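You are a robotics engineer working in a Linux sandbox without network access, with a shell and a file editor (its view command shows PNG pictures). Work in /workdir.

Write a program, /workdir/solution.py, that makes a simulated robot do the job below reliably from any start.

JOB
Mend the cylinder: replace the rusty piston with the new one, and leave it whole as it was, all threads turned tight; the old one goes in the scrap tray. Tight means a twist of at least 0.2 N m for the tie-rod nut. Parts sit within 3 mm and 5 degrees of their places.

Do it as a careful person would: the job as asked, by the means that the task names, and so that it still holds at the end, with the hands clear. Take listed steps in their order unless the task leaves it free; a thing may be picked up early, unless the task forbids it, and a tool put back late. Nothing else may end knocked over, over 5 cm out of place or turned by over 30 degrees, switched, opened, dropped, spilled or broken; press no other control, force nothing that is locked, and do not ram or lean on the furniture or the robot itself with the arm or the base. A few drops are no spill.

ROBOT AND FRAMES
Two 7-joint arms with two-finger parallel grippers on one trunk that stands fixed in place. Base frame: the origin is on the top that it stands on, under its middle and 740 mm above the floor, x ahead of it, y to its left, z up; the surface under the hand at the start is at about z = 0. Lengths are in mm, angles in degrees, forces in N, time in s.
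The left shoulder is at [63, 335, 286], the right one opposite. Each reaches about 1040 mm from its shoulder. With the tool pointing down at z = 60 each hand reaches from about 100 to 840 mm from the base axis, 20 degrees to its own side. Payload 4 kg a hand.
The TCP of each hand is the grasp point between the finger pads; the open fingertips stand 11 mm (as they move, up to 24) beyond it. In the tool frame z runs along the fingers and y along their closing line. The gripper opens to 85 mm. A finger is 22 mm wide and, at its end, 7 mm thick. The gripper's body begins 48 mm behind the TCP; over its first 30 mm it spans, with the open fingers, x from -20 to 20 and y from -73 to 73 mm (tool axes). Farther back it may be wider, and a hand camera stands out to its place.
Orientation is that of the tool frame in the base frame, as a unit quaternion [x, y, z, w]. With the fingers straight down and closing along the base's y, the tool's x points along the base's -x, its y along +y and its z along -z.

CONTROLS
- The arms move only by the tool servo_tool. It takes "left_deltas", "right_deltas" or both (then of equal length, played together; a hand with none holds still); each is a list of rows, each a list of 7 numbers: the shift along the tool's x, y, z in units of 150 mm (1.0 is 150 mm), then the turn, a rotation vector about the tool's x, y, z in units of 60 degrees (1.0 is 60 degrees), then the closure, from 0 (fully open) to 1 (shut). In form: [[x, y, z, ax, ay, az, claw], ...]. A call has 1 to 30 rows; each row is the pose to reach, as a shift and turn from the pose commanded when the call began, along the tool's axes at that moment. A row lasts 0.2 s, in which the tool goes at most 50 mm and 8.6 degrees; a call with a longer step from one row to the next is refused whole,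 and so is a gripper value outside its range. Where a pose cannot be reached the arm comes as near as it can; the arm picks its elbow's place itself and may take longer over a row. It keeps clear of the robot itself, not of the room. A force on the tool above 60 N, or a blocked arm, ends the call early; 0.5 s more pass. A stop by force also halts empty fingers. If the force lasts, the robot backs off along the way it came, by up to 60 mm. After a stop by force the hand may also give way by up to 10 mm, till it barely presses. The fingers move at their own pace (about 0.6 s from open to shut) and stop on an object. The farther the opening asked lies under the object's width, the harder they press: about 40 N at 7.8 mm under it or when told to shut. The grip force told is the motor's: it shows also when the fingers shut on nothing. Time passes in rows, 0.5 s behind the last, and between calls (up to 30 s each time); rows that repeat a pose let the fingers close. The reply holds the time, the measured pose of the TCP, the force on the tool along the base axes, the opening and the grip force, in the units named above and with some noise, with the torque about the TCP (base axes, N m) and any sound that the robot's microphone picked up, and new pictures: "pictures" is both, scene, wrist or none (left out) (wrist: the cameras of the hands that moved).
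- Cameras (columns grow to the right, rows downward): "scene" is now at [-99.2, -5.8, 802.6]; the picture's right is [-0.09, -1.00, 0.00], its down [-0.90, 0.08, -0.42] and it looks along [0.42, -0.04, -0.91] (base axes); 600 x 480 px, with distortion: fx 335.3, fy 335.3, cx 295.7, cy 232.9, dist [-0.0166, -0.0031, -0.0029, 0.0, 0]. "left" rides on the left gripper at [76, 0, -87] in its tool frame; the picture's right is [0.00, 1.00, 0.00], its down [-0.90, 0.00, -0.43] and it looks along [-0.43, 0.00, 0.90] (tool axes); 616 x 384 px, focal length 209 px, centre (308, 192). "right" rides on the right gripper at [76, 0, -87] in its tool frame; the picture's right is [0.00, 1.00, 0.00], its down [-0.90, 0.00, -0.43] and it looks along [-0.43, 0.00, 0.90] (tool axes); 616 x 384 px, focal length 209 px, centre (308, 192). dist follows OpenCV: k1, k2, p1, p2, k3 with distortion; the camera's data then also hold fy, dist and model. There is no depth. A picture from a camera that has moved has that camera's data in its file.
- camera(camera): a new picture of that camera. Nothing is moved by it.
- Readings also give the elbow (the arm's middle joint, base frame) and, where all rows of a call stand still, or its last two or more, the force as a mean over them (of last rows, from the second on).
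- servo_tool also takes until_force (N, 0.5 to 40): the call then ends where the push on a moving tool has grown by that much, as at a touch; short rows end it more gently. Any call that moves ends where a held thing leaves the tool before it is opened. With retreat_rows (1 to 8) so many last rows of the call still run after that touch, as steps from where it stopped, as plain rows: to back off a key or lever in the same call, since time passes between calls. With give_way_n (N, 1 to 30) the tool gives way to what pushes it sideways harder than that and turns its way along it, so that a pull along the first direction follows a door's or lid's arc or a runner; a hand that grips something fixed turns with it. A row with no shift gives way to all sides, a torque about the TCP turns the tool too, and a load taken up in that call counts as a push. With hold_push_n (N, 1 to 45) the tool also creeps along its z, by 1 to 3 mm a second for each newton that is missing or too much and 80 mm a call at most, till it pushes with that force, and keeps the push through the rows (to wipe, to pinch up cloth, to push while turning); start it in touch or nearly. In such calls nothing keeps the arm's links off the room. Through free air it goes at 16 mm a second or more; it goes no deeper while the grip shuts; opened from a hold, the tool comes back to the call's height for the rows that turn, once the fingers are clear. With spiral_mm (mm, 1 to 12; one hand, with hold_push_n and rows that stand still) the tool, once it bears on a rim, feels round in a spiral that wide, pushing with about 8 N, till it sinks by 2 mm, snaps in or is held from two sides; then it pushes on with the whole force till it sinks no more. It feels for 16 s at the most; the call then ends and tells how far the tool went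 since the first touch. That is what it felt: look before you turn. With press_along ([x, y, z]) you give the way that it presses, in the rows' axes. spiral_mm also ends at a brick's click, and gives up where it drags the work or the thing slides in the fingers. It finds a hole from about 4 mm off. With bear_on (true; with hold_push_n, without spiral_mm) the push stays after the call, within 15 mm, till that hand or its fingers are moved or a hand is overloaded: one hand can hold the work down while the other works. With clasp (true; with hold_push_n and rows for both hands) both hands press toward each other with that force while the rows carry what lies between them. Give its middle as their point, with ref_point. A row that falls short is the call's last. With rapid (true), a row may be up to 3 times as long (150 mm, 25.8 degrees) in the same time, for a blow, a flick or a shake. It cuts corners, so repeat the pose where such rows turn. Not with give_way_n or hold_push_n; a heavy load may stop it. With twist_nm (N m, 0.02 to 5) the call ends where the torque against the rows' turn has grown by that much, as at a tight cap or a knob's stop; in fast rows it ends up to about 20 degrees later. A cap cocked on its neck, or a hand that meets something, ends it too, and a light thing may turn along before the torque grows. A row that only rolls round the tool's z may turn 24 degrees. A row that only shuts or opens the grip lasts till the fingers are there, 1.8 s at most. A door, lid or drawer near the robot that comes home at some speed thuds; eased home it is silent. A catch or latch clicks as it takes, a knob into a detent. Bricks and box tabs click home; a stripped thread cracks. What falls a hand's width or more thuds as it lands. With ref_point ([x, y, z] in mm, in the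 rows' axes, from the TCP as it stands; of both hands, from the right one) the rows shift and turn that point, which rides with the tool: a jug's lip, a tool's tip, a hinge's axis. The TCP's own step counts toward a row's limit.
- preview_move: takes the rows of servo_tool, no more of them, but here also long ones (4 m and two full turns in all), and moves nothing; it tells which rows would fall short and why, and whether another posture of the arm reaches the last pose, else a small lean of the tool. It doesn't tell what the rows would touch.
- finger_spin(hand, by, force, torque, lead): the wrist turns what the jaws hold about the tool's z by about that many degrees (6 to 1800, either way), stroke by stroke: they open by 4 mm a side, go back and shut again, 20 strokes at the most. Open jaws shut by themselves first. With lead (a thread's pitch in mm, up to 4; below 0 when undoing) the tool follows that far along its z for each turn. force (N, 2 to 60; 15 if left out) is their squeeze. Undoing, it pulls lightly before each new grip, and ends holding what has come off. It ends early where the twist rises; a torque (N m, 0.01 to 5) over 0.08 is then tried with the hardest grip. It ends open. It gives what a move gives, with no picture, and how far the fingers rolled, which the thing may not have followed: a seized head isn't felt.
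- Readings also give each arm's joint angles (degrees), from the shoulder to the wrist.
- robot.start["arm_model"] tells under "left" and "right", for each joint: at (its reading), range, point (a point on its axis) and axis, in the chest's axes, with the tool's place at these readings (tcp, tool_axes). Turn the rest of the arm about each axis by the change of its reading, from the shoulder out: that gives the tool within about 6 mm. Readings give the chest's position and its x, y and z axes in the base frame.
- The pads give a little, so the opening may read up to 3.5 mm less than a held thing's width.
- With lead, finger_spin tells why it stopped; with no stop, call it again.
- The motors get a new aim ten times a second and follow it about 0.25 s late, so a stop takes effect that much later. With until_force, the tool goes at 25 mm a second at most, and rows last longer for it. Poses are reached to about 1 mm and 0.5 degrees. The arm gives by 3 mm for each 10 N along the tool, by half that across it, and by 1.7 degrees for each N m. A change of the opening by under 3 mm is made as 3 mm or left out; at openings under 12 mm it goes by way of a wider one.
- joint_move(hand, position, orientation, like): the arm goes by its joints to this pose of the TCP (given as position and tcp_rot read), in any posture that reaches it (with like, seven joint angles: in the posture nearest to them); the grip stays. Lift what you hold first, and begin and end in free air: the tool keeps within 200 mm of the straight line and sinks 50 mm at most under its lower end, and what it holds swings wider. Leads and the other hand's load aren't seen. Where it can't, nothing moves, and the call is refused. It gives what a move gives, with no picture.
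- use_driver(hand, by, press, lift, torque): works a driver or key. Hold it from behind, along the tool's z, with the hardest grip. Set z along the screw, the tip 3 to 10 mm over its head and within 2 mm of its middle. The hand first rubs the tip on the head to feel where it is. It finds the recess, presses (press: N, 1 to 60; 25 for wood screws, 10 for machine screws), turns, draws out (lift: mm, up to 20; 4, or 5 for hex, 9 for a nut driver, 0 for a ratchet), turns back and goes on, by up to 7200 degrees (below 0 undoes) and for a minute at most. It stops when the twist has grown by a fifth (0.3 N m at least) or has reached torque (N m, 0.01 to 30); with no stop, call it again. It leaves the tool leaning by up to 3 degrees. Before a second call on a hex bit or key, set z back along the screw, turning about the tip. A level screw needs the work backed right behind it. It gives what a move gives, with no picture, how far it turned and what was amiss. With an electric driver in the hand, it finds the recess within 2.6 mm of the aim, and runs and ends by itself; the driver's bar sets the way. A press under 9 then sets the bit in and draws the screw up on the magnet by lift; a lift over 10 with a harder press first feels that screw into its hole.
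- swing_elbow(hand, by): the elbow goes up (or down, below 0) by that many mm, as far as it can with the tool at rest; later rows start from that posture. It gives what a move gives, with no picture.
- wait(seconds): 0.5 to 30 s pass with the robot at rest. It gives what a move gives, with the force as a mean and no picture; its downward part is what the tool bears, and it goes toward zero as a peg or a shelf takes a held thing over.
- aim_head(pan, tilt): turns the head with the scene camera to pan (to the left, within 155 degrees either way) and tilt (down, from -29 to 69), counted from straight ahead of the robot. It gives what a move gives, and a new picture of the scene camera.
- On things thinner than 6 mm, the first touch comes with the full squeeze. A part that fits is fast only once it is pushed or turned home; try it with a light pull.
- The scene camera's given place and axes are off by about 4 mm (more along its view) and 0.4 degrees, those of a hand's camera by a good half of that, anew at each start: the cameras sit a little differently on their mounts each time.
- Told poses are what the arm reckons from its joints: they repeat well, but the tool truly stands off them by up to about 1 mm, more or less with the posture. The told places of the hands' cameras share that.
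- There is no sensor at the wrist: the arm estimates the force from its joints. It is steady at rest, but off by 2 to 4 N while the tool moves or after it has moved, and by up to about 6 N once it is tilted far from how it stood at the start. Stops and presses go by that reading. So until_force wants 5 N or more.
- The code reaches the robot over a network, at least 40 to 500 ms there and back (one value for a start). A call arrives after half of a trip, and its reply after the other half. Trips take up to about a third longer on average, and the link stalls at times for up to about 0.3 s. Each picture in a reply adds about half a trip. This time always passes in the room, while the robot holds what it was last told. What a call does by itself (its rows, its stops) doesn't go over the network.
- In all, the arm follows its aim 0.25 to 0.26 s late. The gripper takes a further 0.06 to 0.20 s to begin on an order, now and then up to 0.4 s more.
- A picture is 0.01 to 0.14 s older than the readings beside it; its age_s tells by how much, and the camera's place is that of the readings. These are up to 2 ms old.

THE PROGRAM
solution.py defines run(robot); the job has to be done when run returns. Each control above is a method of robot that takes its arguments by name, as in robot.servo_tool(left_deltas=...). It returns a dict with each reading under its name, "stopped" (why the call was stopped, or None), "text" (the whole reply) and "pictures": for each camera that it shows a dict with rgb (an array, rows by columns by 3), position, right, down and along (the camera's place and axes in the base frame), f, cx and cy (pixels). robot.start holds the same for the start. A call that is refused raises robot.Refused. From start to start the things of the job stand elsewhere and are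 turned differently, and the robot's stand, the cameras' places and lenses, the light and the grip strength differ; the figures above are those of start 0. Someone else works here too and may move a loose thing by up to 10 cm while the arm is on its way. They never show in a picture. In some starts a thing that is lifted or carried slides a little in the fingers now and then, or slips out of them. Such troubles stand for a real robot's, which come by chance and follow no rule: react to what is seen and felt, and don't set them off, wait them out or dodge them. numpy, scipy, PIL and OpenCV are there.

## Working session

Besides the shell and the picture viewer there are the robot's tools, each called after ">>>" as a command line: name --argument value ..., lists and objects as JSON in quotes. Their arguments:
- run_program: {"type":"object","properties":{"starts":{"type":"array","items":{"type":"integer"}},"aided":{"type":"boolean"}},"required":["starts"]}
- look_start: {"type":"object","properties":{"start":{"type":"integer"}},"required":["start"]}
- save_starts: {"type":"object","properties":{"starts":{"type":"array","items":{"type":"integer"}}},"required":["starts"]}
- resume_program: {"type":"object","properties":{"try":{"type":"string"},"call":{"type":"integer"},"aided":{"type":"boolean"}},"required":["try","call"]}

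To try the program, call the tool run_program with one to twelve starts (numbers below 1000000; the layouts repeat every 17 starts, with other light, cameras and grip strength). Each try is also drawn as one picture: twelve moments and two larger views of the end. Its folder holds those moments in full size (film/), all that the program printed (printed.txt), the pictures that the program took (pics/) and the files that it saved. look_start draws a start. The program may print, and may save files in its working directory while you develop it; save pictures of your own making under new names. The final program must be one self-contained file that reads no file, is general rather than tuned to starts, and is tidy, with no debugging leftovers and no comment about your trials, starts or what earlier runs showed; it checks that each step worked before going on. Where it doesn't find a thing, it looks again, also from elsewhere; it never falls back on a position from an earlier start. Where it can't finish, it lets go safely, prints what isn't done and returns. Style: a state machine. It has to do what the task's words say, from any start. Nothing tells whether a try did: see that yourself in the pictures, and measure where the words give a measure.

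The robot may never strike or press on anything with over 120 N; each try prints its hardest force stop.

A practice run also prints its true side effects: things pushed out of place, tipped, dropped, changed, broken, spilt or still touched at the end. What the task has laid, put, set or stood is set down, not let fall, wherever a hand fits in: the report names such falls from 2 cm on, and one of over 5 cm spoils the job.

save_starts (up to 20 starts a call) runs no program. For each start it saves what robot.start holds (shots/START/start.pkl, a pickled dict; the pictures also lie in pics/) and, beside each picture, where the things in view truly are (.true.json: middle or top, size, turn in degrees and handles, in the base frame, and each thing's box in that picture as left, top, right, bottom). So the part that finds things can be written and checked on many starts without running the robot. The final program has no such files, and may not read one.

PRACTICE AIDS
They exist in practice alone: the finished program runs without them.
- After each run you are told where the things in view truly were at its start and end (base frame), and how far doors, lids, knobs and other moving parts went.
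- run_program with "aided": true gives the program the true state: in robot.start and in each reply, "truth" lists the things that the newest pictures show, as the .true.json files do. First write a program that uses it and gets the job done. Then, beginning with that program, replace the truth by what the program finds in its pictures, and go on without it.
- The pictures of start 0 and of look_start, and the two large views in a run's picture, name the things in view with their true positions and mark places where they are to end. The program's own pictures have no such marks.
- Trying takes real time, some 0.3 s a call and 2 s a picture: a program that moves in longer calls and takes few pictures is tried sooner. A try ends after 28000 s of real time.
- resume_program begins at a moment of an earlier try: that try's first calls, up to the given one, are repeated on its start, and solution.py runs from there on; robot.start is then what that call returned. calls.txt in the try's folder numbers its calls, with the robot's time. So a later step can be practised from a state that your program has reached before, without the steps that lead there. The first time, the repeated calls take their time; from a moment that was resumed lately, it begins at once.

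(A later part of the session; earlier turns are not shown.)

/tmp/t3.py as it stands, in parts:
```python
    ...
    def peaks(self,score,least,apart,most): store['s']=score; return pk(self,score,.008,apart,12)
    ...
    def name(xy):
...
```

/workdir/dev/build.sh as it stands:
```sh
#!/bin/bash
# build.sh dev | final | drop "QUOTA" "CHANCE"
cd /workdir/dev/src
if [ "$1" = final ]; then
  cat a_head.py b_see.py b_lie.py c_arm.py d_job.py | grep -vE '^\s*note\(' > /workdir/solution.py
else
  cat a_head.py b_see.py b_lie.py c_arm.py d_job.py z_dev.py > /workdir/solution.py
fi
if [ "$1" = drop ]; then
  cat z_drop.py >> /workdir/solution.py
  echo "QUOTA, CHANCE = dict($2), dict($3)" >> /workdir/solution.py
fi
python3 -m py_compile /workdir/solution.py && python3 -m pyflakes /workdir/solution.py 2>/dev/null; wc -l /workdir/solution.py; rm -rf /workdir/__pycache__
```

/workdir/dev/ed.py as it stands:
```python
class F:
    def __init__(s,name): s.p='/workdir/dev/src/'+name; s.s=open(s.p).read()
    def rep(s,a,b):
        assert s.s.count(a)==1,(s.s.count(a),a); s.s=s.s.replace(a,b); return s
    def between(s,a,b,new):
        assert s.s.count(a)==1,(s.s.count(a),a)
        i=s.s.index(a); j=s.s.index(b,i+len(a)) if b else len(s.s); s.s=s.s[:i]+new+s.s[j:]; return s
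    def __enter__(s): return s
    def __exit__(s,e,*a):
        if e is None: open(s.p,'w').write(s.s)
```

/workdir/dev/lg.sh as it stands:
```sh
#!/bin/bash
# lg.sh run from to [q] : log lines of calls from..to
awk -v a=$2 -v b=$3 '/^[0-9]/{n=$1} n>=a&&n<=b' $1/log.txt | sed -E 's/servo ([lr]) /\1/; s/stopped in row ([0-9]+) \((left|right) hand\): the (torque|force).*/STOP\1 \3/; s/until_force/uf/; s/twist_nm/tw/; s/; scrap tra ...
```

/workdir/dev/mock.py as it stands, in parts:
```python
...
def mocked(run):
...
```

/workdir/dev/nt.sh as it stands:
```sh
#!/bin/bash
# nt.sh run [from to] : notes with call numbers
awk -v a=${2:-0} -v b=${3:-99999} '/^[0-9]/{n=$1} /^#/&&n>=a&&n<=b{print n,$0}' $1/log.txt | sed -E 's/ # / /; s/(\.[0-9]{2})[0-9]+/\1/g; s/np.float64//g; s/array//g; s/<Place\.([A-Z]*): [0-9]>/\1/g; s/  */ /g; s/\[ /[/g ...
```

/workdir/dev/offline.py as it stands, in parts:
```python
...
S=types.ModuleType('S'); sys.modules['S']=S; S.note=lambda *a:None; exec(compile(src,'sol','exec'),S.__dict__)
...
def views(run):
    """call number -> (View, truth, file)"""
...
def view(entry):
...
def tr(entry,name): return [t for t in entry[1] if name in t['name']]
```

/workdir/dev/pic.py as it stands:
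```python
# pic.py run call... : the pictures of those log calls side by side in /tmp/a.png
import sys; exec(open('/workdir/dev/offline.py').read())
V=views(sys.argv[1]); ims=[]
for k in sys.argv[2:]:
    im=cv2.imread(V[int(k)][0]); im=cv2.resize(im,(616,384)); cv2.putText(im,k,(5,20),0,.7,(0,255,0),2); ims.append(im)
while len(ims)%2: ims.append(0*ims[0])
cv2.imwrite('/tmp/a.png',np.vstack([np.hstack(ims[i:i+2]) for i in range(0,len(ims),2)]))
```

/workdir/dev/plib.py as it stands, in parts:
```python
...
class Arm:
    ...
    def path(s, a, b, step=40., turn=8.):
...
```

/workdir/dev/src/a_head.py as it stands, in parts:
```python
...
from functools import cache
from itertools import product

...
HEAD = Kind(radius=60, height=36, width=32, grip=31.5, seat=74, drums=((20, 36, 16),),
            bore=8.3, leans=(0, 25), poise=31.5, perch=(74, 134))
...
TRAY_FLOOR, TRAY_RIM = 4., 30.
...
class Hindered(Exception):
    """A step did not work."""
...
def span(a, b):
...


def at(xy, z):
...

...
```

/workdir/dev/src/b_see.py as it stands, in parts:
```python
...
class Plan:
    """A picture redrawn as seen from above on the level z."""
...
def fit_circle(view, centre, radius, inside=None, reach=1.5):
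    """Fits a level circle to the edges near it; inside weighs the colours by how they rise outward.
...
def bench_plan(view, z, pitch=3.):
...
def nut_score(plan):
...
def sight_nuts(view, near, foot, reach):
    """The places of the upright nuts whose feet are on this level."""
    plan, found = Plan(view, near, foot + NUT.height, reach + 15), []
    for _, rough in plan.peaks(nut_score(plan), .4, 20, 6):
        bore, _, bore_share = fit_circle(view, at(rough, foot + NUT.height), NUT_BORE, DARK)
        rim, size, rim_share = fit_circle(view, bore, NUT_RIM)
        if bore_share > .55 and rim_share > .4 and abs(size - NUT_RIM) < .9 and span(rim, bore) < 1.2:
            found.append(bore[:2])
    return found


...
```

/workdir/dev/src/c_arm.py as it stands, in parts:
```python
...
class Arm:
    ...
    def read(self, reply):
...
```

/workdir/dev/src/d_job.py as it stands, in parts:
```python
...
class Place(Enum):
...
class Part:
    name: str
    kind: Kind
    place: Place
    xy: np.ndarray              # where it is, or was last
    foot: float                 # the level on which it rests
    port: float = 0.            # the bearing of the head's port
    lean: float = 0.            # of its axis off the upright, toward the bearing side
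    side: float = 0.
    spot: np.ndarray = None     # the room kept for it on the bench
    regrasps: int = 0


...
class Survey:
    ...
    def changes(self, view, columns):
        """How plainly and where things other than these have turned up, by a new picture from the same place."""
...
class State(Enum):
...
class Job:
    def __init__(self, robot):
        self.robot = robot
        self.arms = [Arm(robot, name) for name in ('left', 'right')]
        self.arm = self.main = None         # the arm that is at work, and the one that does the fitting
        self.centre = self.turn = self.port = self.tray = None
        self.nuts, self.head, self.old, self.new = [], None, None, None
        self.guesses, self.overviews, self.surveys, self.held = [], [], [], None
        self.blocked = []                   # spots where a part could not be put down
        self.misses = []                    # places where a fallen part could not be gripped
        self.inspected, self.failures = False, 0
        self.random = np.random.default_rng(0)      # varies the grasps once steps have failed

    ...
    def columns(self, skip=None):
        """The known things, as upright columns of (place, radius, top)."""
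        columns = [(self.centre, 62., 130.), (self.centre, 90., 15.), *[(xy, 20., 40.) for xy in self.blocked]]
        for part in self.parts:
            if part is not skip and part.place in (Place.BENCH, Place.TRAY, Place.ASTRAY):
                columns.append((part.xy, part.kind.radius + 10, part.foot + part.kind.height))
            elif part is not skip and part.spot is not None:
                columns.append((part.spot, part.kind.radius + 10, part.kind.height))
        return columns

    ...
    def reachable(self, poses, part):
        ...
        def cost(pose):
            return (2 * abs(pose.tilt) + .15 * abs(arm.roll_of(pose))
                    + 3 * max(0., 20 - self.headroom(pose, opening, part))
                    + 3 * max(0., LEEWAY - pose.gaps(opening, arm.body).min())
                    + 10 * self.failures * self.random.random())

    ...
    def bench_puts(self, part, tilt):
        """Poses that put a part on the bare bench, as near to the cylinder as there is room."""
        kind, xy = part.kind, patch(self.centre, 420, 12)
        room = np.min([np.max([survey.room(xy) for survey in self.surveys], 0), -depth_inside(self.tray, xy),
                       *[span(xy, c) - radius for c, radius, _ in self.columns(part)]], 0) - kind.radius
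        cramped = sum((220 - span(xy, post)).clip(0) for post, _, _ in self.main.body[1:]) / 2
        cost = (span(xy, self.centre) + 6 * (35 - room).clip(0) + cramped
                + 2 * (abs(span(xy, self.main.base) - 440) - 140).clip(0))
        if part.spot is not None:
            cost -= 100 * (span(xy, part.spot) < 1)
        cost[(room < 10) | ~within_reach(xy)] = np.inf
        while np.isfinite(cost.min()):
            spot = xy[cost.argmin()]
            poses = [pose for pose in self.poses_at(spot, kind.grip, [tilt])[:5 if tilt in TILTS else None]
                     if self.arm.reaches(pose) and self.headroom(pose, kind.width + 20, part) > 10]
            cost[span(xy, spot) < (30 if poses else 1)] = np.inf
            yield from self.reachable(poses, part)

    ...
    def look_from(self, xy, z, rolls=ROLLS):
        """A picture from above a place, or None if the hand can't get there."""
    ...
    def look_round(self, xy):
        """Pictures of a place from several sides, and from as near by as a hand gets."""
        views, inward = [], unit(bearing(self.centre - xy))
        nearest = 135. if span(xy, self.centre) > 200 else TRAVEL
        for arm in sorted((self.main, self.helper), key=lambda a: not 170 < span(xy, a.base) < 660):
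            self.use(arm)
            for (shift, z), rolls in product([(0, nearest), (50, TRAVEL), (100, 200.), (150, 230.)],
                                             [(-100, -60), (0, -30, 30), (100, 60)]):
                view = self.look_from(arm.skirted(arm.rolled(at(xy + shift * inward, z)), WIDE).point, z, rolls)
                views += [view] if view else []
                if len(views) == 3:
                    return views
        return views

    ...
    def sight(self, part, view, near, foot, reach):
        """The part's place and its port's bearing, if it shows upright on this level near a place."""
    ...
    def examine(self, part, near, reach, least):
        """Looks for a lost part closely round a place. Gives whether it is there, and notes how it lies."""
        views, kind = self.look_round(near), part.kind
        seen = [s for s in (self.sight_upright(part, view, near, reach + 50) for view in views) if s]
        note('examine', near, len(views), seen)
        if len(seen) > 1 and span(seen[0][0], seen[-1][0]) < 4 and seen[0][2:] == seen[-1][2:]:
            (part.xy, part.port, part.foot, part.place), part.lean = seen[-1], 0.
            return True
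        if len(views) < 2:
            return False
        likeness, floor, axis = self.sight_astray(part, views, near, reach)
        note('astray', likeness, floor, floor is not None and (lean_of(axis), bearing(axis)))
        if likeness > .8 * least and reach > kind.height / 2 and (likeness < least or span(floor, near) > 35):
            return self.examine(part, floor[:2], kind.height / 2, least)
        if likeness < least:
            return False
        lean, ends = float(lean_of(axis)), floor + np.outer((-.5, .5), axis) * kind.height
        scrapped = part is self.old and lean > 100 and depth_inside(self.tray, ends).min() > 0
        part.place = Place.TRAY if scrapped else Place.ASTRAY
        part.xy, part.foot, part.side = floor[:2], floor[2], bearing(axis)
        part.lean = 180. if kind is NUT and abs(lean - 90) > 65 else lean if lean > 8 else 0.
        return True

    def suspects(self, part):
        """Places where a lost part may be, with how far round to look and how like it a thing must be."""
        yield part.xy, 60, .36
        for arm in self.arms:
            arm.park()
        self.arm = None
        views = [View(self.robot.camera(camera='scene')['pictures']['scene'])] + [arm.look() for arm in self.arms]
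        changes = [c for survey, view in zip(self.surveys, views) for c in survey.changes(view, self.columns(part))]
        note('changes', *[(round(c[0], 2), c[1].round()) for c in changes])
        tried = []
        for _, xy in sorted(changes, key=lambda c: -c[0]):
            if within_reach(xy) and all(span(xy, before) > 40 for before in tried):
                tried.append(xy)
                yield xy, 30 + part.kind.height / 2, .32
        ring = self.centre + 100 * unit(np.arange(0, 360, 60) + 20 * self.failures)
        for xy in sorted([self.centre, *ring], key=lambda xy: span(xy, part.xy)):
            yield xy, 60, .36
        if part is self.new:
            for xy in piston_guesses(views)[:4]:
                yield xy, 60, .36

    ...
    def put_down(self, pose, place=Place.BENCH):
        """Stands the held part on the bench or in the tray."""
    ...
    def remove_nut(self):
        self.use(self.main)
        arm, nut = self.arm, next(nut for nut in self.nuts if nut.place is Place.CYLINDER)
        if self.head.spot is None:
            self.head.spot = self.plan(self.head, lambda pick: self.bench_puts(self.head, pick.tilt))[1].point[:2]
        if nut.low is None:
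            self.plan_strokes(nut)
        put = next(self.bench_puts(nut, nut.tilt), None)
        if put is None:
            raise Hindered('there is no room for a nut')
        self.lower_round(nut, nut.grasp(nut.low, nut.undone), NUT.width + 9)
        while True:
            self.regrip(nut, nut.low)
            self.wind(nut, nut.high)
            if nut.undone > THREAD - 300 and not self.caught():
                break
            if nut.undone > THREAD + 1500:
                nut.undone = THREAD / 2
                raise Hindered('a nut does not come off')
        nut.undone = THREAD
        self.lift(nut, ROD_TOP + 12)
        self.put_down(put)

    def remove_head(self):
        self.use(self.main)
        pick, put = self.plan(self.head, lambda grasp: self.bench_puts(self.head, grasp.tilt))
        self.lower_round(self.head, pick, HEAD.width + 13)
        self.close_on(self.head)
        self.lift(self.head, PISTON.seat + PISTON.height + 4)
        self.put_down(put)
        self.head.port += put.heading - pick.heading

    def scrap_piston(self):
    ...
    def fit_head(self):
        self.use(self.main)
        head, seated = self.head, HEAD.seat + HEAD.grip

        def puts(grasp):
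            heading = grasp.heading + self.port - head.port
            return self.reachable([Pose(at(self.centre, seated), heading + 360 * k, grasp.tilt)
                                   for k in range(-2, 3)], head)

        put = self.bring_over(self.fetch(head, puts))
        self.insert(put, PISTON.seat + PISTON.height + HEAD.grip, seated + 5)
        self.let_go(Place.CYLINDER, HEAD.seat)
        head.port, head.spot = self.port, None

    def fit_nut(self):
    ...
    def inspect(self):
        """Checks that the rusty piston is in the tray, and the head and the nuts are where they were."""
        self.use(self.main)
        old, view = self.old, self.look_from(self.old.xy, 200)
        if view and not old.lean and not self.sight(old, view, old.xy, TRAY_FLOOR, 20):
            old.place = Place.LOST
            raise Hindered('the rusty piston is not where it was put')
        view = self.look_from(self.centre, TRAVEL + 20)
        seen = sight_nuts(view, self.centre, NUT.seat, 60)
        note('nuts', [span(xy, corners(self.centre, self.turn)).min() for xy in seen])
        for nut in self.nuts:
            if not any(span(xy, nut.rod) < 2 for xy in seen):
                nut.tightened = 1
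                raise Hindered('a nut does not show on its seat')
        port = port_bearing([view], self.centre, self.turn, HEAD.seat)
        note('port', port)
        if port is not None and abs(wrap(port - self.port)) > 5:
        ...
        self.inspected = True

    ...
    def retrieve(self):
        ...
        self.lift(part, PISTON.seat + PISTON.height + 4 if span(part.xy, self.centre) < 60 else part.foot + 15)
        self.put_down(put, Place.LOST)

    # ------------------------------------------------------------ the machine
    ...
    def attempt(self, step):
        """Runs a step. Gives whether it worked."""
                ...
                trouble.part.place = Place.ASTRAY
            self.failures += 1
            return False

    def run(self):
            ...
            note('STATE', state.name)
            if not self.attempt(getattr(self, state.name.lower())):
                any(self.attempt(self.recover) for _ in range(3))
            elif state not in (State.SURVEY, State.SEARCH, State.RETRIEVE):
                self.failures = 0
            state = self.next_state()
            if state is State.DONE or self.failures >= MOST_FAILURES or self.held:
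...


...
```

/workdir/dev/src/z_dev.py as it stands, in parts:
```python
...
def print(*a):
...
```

```bash
cd /workdir; for r in 171 172 173 177; do grep -B3 "slipped out" runs/025_start$r/log.txt | grep -E '^[0-9]' | sed -E 's/ q( -?[0-9]+){7}//; s/servo //; s/Mz [^ ]* //; s/stopped in row/ST/; s/\(.* hand\): the held t?//' | cut -c1-150 | awk -v r=$r '{print r, $0} NR%3==0{print ""}'; done
```

```text
171 350 t794.4 l  n=2 o=6 p 345.0 -306.1 53.5 h-86.9 t11.9 c-0.1 F 1.0 0.3 -1.2 w 15.7 46.4  
171 351 t796.4 l until_force=20 n=7 o=6 p 344.4 -305.6 84.3 h-86.9 t12.0 c-0.2 F 0.6 0.9 -6.2 w 15.7 46.5  
171 352 t797.9 l  n=7 o=6 p 345.0 -306.1 177.6 h-86.9 t11.9 c-0.1 F 0.2 -0.6 -1.8 w 5.2 0.1 ST 6  

171 599 t1291.2 l  n=7 o=6 p 347.5 -310.3 216.2 h-41.3 t11.9 c0.1 F 1.2 0.5 -5.7 w 16.1 45.5  
171 600 t1292.6 l  n=4 o=6 p 350.6 -304.8 216.3 h-65.1 t12.3 c0.4 F 1.2 0.1 -4.9 w 16.1 45.8  
171 601 t1294.1 l  n=6 o=6 p 351.5 -305.2 138.9 h-65.1 t12.3 c0.4 F 1.1 0.7 -2.5 w 5.6 0.1 ST 5  heard: thud

171 971 t2037.6 l  n=2 o=6 p 349.1 -306.3 54.0 h-80.9 t12.1 c0.1 F 1.3 0.7 -2.1 w 16.1 43.0  
171 972 t2039.5 l until_force=20 n=7 o=6 p 348.8 -305.8 85.9 h-80.9 t12.1 c0.0 F -0.3 0.2 -5.8 w 16.1 42.8  
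171 973 t2040.9 l  n=7 o=6 p 348.6 -306.1 159.5 h-80.9 t12.1 c0.0 F 1.9 1.3 -3.1 w 5.9 0.2 ST 5  

171 1180 t2466.1 l  n=2 o=6 p 350.4 -304.9 53.7 h-34.3 t12.0 c0.2 F 0.8 0.3 -0.3 w 16.1 43.3  
171 1181 t2468.3 l until_force=20 n=7 o=6 p 350.5 -305.0 85.4 h-34.3 t12.0 c-0.0 F -1.0 0.5 -3.7 w 16.1 43.5  
171 1182 t2469.8 l  n=7 o=6 p 349.9 -305.1 167.7 h-34.3 t12.0 c-0.0 F -0.5 0.4 -1.5 w 5.9 0.1 ST 5  

172 373 t1061.8 l  n=2 o=6 p 172.0 392.0 67.2 h28.5 t-21.8 c-0.1 F -0.4 2.5 1.5 w 15.6 40.7  
172 374 t1063.2 l until_force=20 n=3 o=6 p 172.2 392.6 81.7 h28.5 t-21.8 c-0.1 F 0.6 0.9 -3.4 w 15.6 40.4  
172 375 t1064.9 l  n=7 o=6 p 171.6 392.3 158.5 h28.6 t-21.6 c0.0 F 1.7 0.2 0.1 w 6.0 0.1 ST 5  

173 411 t1054.8 r  n=2 o=15 p 145.4 124.5 21.1 h119.6 t0.2 c-0.0 F 1.2 -2.0 -0.9 w 24.4 36.9  
173 412 t1056.3 r until_force=20 n=3 o=15 p 145.1 124.5 35.9 h119.6 t0.2 c-0.0 F 0.1 -2.9 -1.0 w 24.4 37.2  
173 413 t1058.0 r  n=7 o=15 p 144.8 124.3 130.9 h119.5 t0.3 c0.0 F 1.1 -0.6 -1.0 w 14.4 0.0 ST 6  

173 492 t1214.3 r  n=2 o=15 p 372.3 111.6 17.0 h117.5 t-32.0 c-0.0 F 0.7 0.1 0.7 w 24.4 37.7  
173 493 t1216.0 r until_force=20 n=4 o=15 p 372.4 111.6 36.6 h117.5 t-32.0 c-0.0 F 0.7 -1.6 -1.0 w 24.4 38.0  
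173 494 t1217.7 r  n=7 o=15 p 371.9 111.4 102.5 h117.5 t-31.9 c-0.1 F -0.5 -0.5 0.7 w 14.8 0.1 ST 4  

177 153 t420.9 r until_force=20 n=2 o=15 p 223.9 -79.8 137.3 h166.4 t-0.0 c0.3 F 0.5 0.2 -0.9 w 25.2 44.4  
177 154 t422.0 r  n=2 o=15 p 224.6 -79.8 169.6 h166.4 t0.1 c0.2 F 0.0 0.1 -0.1 w 25.2 44.5  
177 155 t424.5 r  n=8 o=15 p 399.0 -110.0 168.7 h113.0 t-0.1 c0.1 F -0.5 1.0 -0.3 w 15.2 0.0 ST 8  heard: thud

177 774 t1904.0 r  n=7 o=15 p 397.6 -110.3 169.2 h-109.0 t-32.0 c0.3 F -0.3 0.6 0.2 w 24.4 47.8  
177 775 t1910.7 r  n=30 o=15 p 135.6 101.3 171.1 h104.5 t35.8 c0.4 F 2.7 0.5 2.6 w 24.4 47.3  
177 776 t1913.7 r  n=10 o=15 p 14.6 117.3 171.6 h175.9 t58.5 c0.0 F 3.2 1.7 1.1 w 14.8 0.0 ST 10 heard: thud

177 961 t2283.2 r until_force=20 n=3 o=15 p 374.2 -183.3 35.7 h-54.6 t0.1 c0.1 F -0.4 1.5 0.2 w 25.2 45.1  
177 962 t2285.3 r  n=7 o=15 p 373.8 -183.5 169.7 h-54.6 t0.1 c0.1 F 0.2 1.0 0.1 w 25.2 45.1  
177 963 t2289.7 r  n=29 o=15 p 321.9 -112.1 169.0 h82.8 t0.2 c0.0 F 1.0 0.2 1.4 w 15.6 0.0 ST 19 heard: thud
```

```bash
cd /workdir; for r in 177 ; do echo "=== $r"; W=130 dev/nt.sh runs/025_start$r | grep -vE "tint|STATE (SEARCH|RETR)|astray 0.[012]|astray 0.0" | awk '!/examine.*\[\]/ || (++n<8)' | sed -n '3,100p'; done
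```

```text
=== 177
28 calibrated [-2.21 -1.46 -0.37 -0.25 -0.52 -0.17] [254.4 -110.51] 0.03 0.09 -179.97
28 STATE REMOVE_NUT
74 STATE REMOVE_NUT
117 STATE REMOVE_NUT
155 PRINT remove_nut: the part has slipped out of the fingers
166 examine [398.99 -110.02] 3 []
172 changes (0.13, ([62, -489])) (0.11, ([239, -552])) (0.19, ([224, 132])) (0.17, ([275, 144])) (0.16, ([299, 99])) (0.11, ([176,
182 examine [224 132] 3 []
192 examine [275 144] 3 []
202 examine [299 99] 3 []
215 examine [62 -489] 3 []
229 examine [176 117] 3 []
239 examine [239 -552] 3 []
267 examine [254.4 -110.51] 3 [(([218.11, -1.95]), 0.0, 0.0, BENCH)]
304 PRINT search: the nut is not to be found
322 changes (0.16, ([59, -483])) (0.15, ([233, -558])) (0.2, ([227, 132])) (0.16, ([302, 102])) (0.16, ([275, 147])) (0.12, ([179,
445 PRINT search: the nut is not to be found
463 changes (0.13, ([62, -489])) (0.1, ([239, -549])) (0.2, ([224, 132])) (0.17, ([275, 144])) (0.16, ([305, 102])) (0.11, ([176, 
595 PRINT search: the nut is not to be found
613 changes (0.12, ([62, -489])) (0.1, ([239, -549])) (0.09, ([176, 468])) (0.07, ([227, 495])) (0.19, ([227, 132])) (0.16, ([278,
704 astray 0.43 [412.74 -18.22 0 ] ((89.59), -108.09)
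713 astray 0.5 [411.95 -17.84 0.95] ((90.12), -110.10)
718 righting 90.13 0.0 [409.2 -25.35 17.95 99.9 0 0 ] [398.4 -110.51 21 72.97 0 0 ]
742 astray 0.51 [404.77 -104.69 1.82] ((88.70), -131.43)
744 righting 88.71 0.0 [399.48 -110.69 18.82 48.56 12 0 ] [398.4 -110.51 21 72.97 12 0 ]
766 astray 0.56 [401.07 -102.6 2.82] ((90.05), -108.81)
768 righting 90.05 90.05 [398.49 -110.18 19.82 -108.81 -32 0 ] [14.4 117.49 21 175.82 58.05 0 ]
776 PRINT retrieve: the part has slipped out of the fingers
787 astray 0.38 [40.01 112.01 0.21] ((89.07), -166.57)
789 righting 89.07 0.0 [32.23 110.15 17.21 13.42 -12 0 ] [398.4 -110.51 21 -87.03 -12 0 ]
809 astray 0.57 [399.58 -116.63 0.38] ((74.13), 94.19)
811 righting 74.13 74.13 [399.02 -108.95 17.38 94.2 -22 0 ] [74.4 129.49 21 128.21 52.13 0 ]
833 examine [74.65 129.25] 3 [(([71.99, 131.63]), 0.0, 0.0, BENCH), (([72.17, 131.84]), 0.0, 0.0, BENCH), (([72.15, 131.98]), 0.0,
833 STATE REMOVE_NUT
877 STATE REMOVE_HEAD
893 STATE SCRAP_PISTON
904 tray depth 70.2
910 STATE FIT_PISTON
924 hold [[-0.03 0.27]]
932 STATE FIT_HEAD
945 hold [[0.54 0.34] [0.48 0.12]]
952 STATE FIT_NUT
963 PRINT _fit_nut_logged: the part has slipped out of the fingers
974 astray 0.3 [297.12 -49.05 0.05] ((3.60), -86.61)
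989 changes (0.16, ([362, -12])) (0.13, ([302, -276])) (0.08, ([62, -492])) (0.07, ([338, -312])) (0.31, ([368, -18])) (0.07, ([26
998 astray 0.53 [366.84 -9.06 1.79] ((74.00), -127.47)
1000 righting 74.01 0.0 [362.16 -15.17 18.79 52.53 0 0 ] [374.4 -38.51 21 -77.17 0 0 ]
1020 astray 0.58 [376.75 -45.85 0.41] ((76.04), 106.14)
1022 righting 76.04 76.04 [374.59 -38.4 17.41 106.15 -22 0 ] [374.4 -38.51 21 -77.17 54.04 0 ]
1045 examine [374.49 -38.41] 3 [(([375.91, -42.53]), 0.0, 0.0, BENCH), (([376.16, -42.85]), 0.0, 0.0, BENCH), (([376.75, -42.48]),
1045 STATE FIT_NUT
1057 hold [[-0.05 0.05]]
1097 tight -84.68
1099 STATE FIT_NUT
1111 hold [[2.38 0.13]]
1111 PRINT _fit_nut_logged: the nut has slid in the fingers
1130 examine [374.97 -182.35] 3 [(([374.58, -182.72]), 0.0, 0.0, BENCH), (([374.44, -183.56]), 0.0, 0.0, BENCH), (([374.69, -183.2
1130 STATE FIT_NUT
1143 hold [[-0.37 -0.04]]
1186 tight -69.04
1188 STATE FIT_NUT
1200 hold [[0.48 -0.44]]
1245 tight -99.16
1247 STATE FIT_NUT
1261 hold [[0.44 0.02]]
1298 tight -63.49
1304 yaws -118.0 -57.0 161.0 -76.0
1304 STATE FIT_NUT
1325 tight -324.43
1327 STATE FIT_NUT
1338 tight -100.62
1340 STATE FIT_NUT
1351 tight -125.73
1353 STATE FIT_NUT
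1366 tight -85.72
1372 yaws -118.0 -62.0 161.0 -79.0
1372 STATE INSPECT
1402 spun -118.0 -63.0 160.0 -79.0
1405 PRINT _inspect_checked: the rusty piston is not where it was put
1416 examine [220.01 196.24] 3 [(([219.46, 196.48]), 0.0, 4.0, TRAY), (([219.64, 196.18]), 0.0, 4.0, TRAY), (([219.79, 196.47]), 0
1416 STATE INSPECT
1419 PRINT _inspect_checked: the rusty piston is not where it was put
1430 examine [219.79 196.47] 3 [(([219.93, 196.37]), 0.0, 4.0, TRAY), (([219.53, 195.84]), 0.0, 4.0, TRAY), (([220.09, 195.94]), 0
1430 STATE INSPECT
1433 PRINT _inspect_checked: the rusty piston is not where it was put
1444 examine [220.09 195.94] 3 [(([220.03, 196.25]), 0.0, 4.0, TRAY), (([219.88, 195.91]), 0.0, 4.0, TRAY), (([220.12, 196.58]), 0
1444 STATE INSPECT
1450 nuts [(0.50), (0.60), (0.39), (0.46)]
1450 port -179.97
1453 PRINT The cylinder is mended.
```

```bash
cd /workdir; cat > /tmp/t7.py <<'E'
exec(open('/workdir/dev/mock.py').read())
run='runs/025_start177'; V=views(run); ks=sorted(V); print([(k,os.path.basename(V[k][0])[4:9]) for k in ks if 160<k<176], [k for k in ks if k>1400])
j=mocked(run)
ks2=[k for k in ks if 166<k<=172]
print([(t['centre'],t.get('tilt')) for t in tr(V[ks2[0]],'nut')])
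ims=[];ims2=[]
for sv,k0,k in zip(j.surveys,ks[:3],ks2):
    v=view(V[k]); print(k0,k,V[k0][2] and np.round(V[k0][2]['pose'],1),V[k][2] and np.round(V[k][2]['pose'],1))
    plan=S.bench_plan(v,0)
    ims.append(np.clip(sv.plan.rgb,0,255)[::-1,::-1][60:300,:,::-1]); ims2.append(np.clip(plan.rgb,0,255)[::-1,::-1][60:300,:,::-1])
    print([(round(c[0],2),c[1].round()) for c in sv.changes(v,j.columns())])
cv2.imwrite('/tmp/a.png',np.vstack([np.hstack(ims),np.hstack(ims2)]).astype(np.uint8))
E
python3 /tmp/t7.py
```

```text
[(163, 'right'), (166, 'right'), (170, 'scene'), (171, 'left.'), (172, 'right')] [1401, 1402, 1405, 1410, 1413, 1416, 1419, 1424, 1427, 1430, 1433, 1438, 1441, 1444, 1447, 1450]
[([411.0, -19.0, 12.0], 90), ([207.0, 21.0, 14.0], 0), ([373.0, -184.0, 14.0], 0), ([285.0, -142.0, 108.0], 0)]
7 170 None None
[(0.32, array([413., -15.])), (0.23, array([215.,  24.])), (0.16, array([ 380., -189.])), (0.13, array([  62., -489.]))]
8 171 [280.1 539.8 389.4   0.2   0.1  -0.1] [280.1 539.8 389.4   0.2   0.1  -0.1]
[(0.27, array([413., -27.])), (0.25, array([212.,   9.]))]
9 172 [ 279.8 -539.6  390.    -0.3    0.1   -0.1] [ 279.5 -541.2  387.9   -0.1    0.5    0.2]
[(0.32, array([ 374., -165.])), (0.3, array([410., -30.])), (0.19, array([224., 132.])), (0.17, array([275., 144.]))]
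```

View /tmp/a.png

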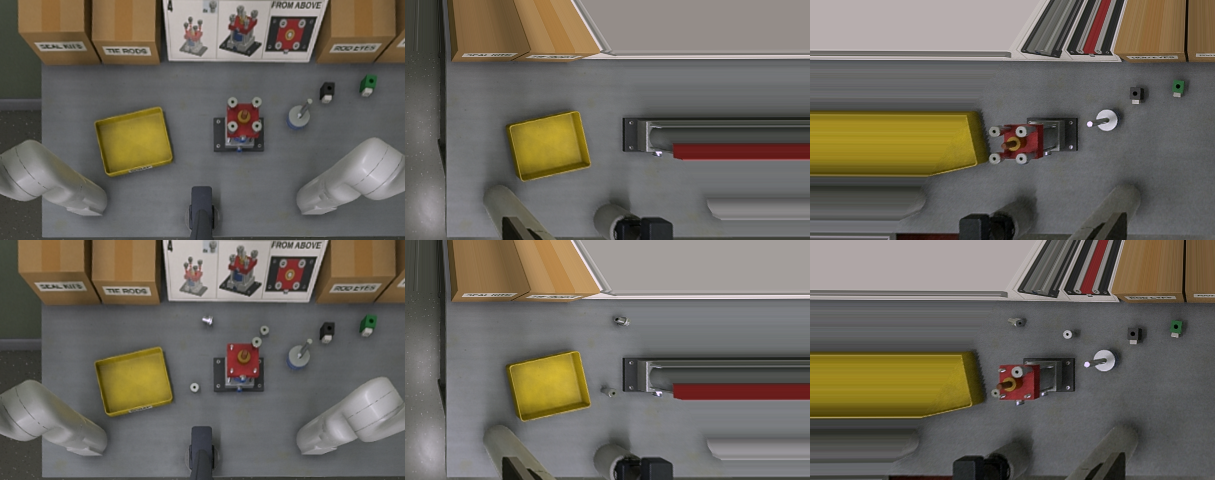

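```bash
cd /workdir; cat > /tmp/e.py <<'E'
exec(open('/workdir/dev/ed.py').read())
with F('d_job.py') as f:
    f.rep("""            elif part is not skip and part.spot is not None:
                columns.append((part.spot, part.kind.radius + 10, part.kind.height))
""", "")
    f.rep("    spot: np.ndarray = None     # the room kept for it on the bench\n", "")
    f.rep("        self.blocked = []  ", "        self.head_spot = None               # the room kept for the head on the bench\n        self.blocked = []  ")
    f.rep("""        if part.spot is not None:
            cost -= 100 * (span(xy, part.spot) < 1)
""", """        if self.head_spot is not None:
            apart = span(xy, self.head_spot)
            cost += -100 * (apart < 1) if kind is HEAD else 8 * (HEAD.radius + kind.radius + 40 - apart).clip(0)
""")
    f.rep("""        if self.head.spot is None:
            self.head.spot = self.plan""", """        if self.head_spot is None:
            self.head_spot = self.plan""")
    f.rep("        head.port, head.spot = self.port, None\n", "        head.port = self.port\n")
    f.rep("        self.head.port += put.heading - pick.heading\n", "        self.head.port, self.head_spot = self.head.port + put.heading - pick.heading, None\n")
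    f.rep("not 170 < span(xy, a.base) < 660", "not 170 < span(xy, a.base) < 700")
    f.rep("""        if len(seen) > 1 and span(seen[0][0], seen[-1][0]) < 4 and seen[0][2:] == seen[-1][2:]:
            (part.xy, part.port, part.foot, part.place), part.lean = seen[-1], 0.
            return True
""", """        for one, other in combinations(seen, 2):
            if span(one[0], other[0]) < (4 if self.arm is self.main else 9) and one[2:] == other[2:]:
                part.xy, part.lean, (part.port, part.foot, part.place) = (one[0] + other[0]) / 2, 0., one[1:]
                return True
""")
    f.rep("""        for _, xy in sorted(changes, key=lambda c: -c[0]):
""", """        for _, xy in sorted(changes, key=lambda c: -sum(plain for plain, xy in changes if span(xy, c[1]) < 40)):
""")
    f.rep("""        old, view = self.old, self.look_from(self.old.xy, 200)
        if view and not old.lean and not self.sight(old, view, old.xy, TRAY_FLOOR, 20):
            old.place = Place.LOST
            raise Hindered('the rusty piston is not where it was put')
        view = self.look_from""", """        view = self.look_from""")
    f.rep("""        \"\"\"Checks that the rusty piston is in the tray, and the head and the nuts are where they were.\"\"\"
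""", """        \"\"\"Checks that the rusty piston is in the tray, and the head and the nuts are where they were.\"\"\"
        self.old.place = Place.LOST
        if not self.examine(self.old, self.old.xy, 60, .36) or self.old.place is not Place.TRAY:
            raise Hindered('the rusty piston is not in the tray')
""")
    f.rep("            self.put_down(put, Place.LOST)\n        elif part:", "            self.put_down(put, Place.LOST if part.lean else Place.BENCH)\n        elif part:")
    f.rep("10 * self.failures * self.random.random()", "5 * min(self.idle, 8) * self.random.random()")
    f.rep("        self.inspected, self.failures = False, 0\n", "        self.inspected = False\n        self.idle = self.failures = 0       # steps, and failed ones, since the job last got on\n")
    f.rep("      # varies the grasps once steps have failed", "      # varies the grasps while it does not")
    f.rep("""            if not self.attempt(getattr(self, state.name.lower())):
""", """            self.idle += state in (State.SEARCH, State.RETRIEVE)
            if not self.attempt(getattr(self, state.name.lower())):
""")
    f.rep("                self.failures = 0\n            state", "                self.idle = self.failures = 0\n            state")
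    f.rep("            self.failures += 1\n", "            self.idle, self.failures = self.idle + 1, self.failures + 1\n")
with F('a_head.py') as f:
    f.rep("from itertools import product", "from itertools import combinations, product")
E
python3 /tmp/e.py && dev/build.sh drop "nut=0, piston=3, head=0" "nut=.6, piston=.5, head=.5"; W=200 dev/nt.sh runs/025_start172 | grep -vE "tint" | sed -n '8,60p'
```

```text
1780 /workdir/solution.py
332 STATE REMOVE_HEAD
346 STATE SCRAP_PISTON
358 tray depth 76.66
364 STATE FIT_PISTON
375 PRINT fit_piston: the part has slipped out of the fingers
377 STATE SEARCH
386 examine [171.59 392.31] 3 [(([169.64, 391.3 ]), 0.0, 0.0, BENCH), (([169.67, 391.69]), 0.0, 0.0, BENCH), (([169.71, 390.83]), 0.0, 0.0, BENCH)]
386 STATE FIT_PISTON
399 hold [[1.62 -0.37]]
406 STATE FIT_HEAD
432 hold [[0.91 0.75] [0.96 -1.66]]
441 STATE FIT_NUT
453 hold [[0.76 0.04]]
523 tight -82.34
525 STATE FIT_NUT
540 hold [[-1.19 -0.72]]
631 tight -51.32
633 STATE FIT_NUT
638 PRINT _fit_nut_logged: the nut is not where it was
640 STATE SEARCH
649 examine [292.37 42.42] 3 [(([292.18, 42.25]), 0.0, 0.0, BENCH), (([292.69, 41.95]), 0.0, 0.0, BENCH), (([292.28, 42.43]), 0.0, 0.0, BENCH)]
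649 STATE FIT_NUT
654 PRINT _fit_nut_logged: the nut is not where it was
656 STATE SEARCH
665 examine [292.01 43.22] 3 [(([292.89, 42.9 ]), 0.0, 0.0, BENCH), (([292.3 , 42.09]), 0.0, 0.0, BENCH), (([292.11, 41.75]), 0.0, 0.0, BENCH)]
665 STATE FIT_NUT
670 PRINT _fit_nut_logged: the nut is not where it was
672 STATE SEARCH
681 examine [291.81 42.77] 3 [(([292.14, 42.6 ]), 0.0, 0.0, BENCH), (([292.25, 42.79]), 0.0, 0.0, BENCH), (([292.12, 41.63]), 0.0, 0.0, BENCH)]
681 STATE FIT_NUT
693 hold [[3.12 0.04]]
693 PRINT _fit_nut_logged: the nut has slid in the fingers
703 STATE SEARCH
712 examine [242.33 90.38] 3 [(([242.22, 90.85]), 0.0, 0.0, BENCH), (([241.8 , 91.24]), 0.0, 0.0, BENCH), (([241.67, 90.62]), 0.0, 0.0, BENCH)]
712 STATE FIT_NUT
724 hold [[-0.5 0.19]]
793 tight -173.52
795 STATE FIT_NUT
808 hold [[-0.46 0.02]]
859 tight -84.62
865 yaws 54.0 106.0 150.0 -174.0
865 STATE FIT_NUT
879 tight -224.51
881 STATE FIT_NUT
891 tight -79.8
893 STATE FIT_NUT
917 tight -562.56
919 STATE FIT_NUT
936 tight -90.62
942 yaws 54.0 102.0 147.0 -175.0
942 STATE INSPECT
946 spun 54.0 102.0 147.0 -175.0
952 nuts [(0.71), (0.37), (0.62), (0.56)]
```

```bash
cd /workdir; dev/lg.sh runs/025_start172 633 638 | cut -c1-150; python3 dev/pic.py runs/025_start172 636 638 693 432; cat > /tmp/t8.py <<'E'
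exec(open('/workdir/dev/offline.py').read())
V=views('runs/025_start172')
for k in (636,638,654,670):
    v=view(V[k]); near=np.array([292.,42.5])
    plan=S.Plan(v,near,28,125); P=plan.peaks(S.nut_score(plan),.2,20,3); print(k,v.pose.values,P)
    for _,rough in P[:1]:
        bore,bs,bsh=S.fit_circle(v,S.at(rough,28),S.NUT_BORE,S.DARK); rim,size,rs=S.fit_circle(v,bore,S.NUT_RIM); print('  ',bore,bs,bsh,rim,size,rs)
E
python3 /tmp/t8.py
```

```text
633 t1693.1 l n=3 o=34 p 115.3 179.7 169.8 h-30.6 t-12 c-0.1 F 1.2 0.3 0.1 Mz -0.2 w 34.4 0.1  
# STATE FIT_NUT
634 preview l  n=4 o=45 ok
635 t1696.5 l n=11 o=45 p 292.2 41.7 182.2 h-91.2 t-31.9 c0.1 F -0.6 0.5 0.6 Mz -0.15 w 45.6 0.1  
636 cam left
  T new 146,212,80 y-67; head 154,212,92 y90; nut 158,78,14 y75; nut 177,242,108 y54; nut 115,180,108 y106; nut 292,43,14 y112; rusty 185,-91,54 y72 t
637 t1698.4 l n=2 o=45 p 292 43.2 121.8 h-91.2 t-32.4 c0.1 F 0.3 -0.6 1.6 Mz 0.1 w 45.6 0.1  
638 cam left
  T new 146,212,80 y-67; head 154,212,92 y90; nut 158,78,14 y75; nut 177,242,108 y54; nut 115,180,108 y106; nut 292,43,14 y112; rusty 185,-91,54 y72 t
# PRINT _fit_nut_logged: the nut is not where it was
636 [292.16  41.67 182.17 -91.2  -31.92   0.08] [(0.7566072940826416, array([292.78,  41.72]))]
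   [292.36  42.42  28.  ] 3.4706492569158187 1.0 [292.49  41.28  28.  ] 12.215207858613654 0.6666666666666666
638 [291.96  43.17 121.83 -91.2  -32.44   0.07] [(0.6831268072128296, array([292. ,  41.2]))]
   [292.07  42.13  28.  ] 3.5193946303103423 1.0 [292.4   40.81  28.  ] 12.33585400579665 0.5
654 [291.6   43.34 121.91 -90.85 -32.28   0.01] [(0.6739767789840698, array([292.65,  41.2 ]))]
   [292.22  41.87  28.  ] 3.5600040787198592 0.9583333333333334 [292.5   40.55  28.  ] 12.353559539203358 0.4583333333333333
670 [291.92  43.97 122.53 -91.16 -32.44  -0.08] [(0.6646771430969238, array([292. ,  41.2])), (0.2079855352640152, array([281.61,  22.38]))]
   [292.02  42.19  28.  ] 3.557033033108839 1.0 [292.28  41.11  28.  ] 12.44310099048907 0.5
```

View /tmp/a.png

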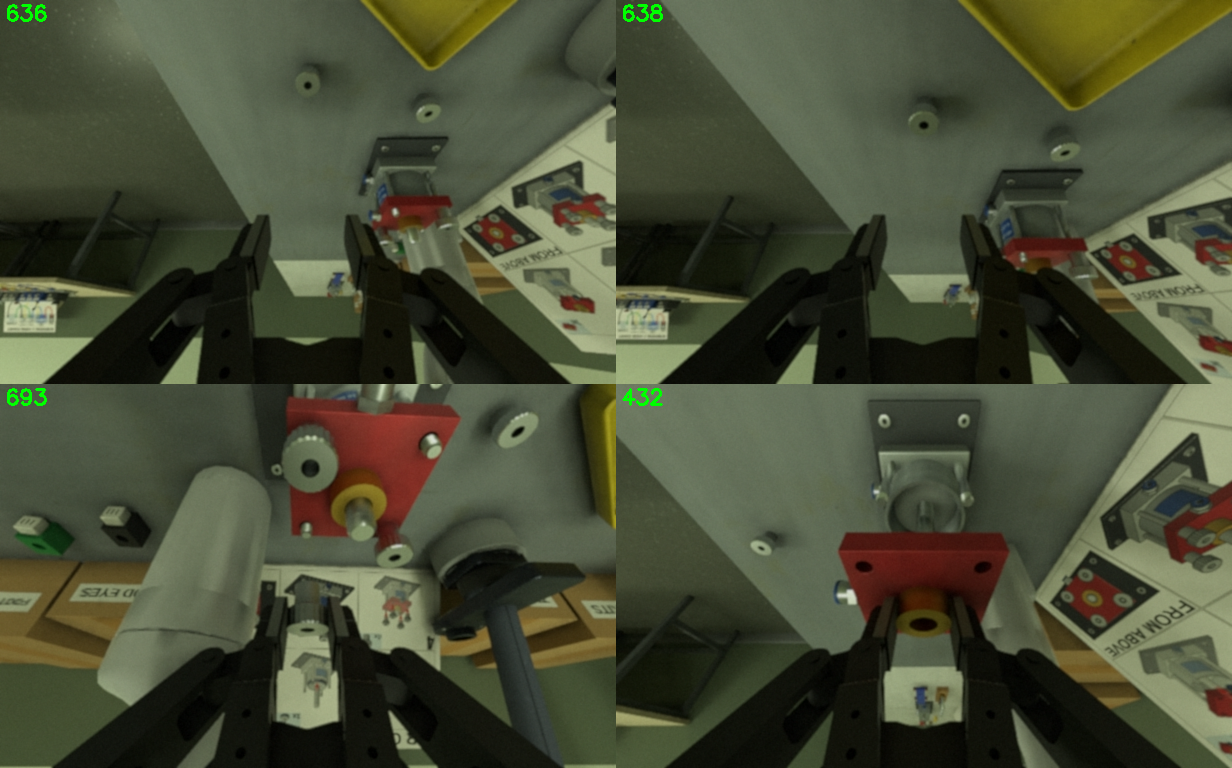

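```bash
cd /workdir; cat > /tmp/e.py <<'E'
exec(open('/workdir/dev/ed.py').read())
with F('b_see.py') as f:
    f.rep("span(rim, bore) < 1.2:", "span(rim, bore) < 2:")
    f.rep("rim_share > .4 and", "rim_share > .33 and")
E
python3 /tmp/e.py && dev/build.sh drop "nut=0, piston=2, head=1" "nut=.6, piston=.5, head=.6"
```

```text
1780 /workdir/solution.py
```

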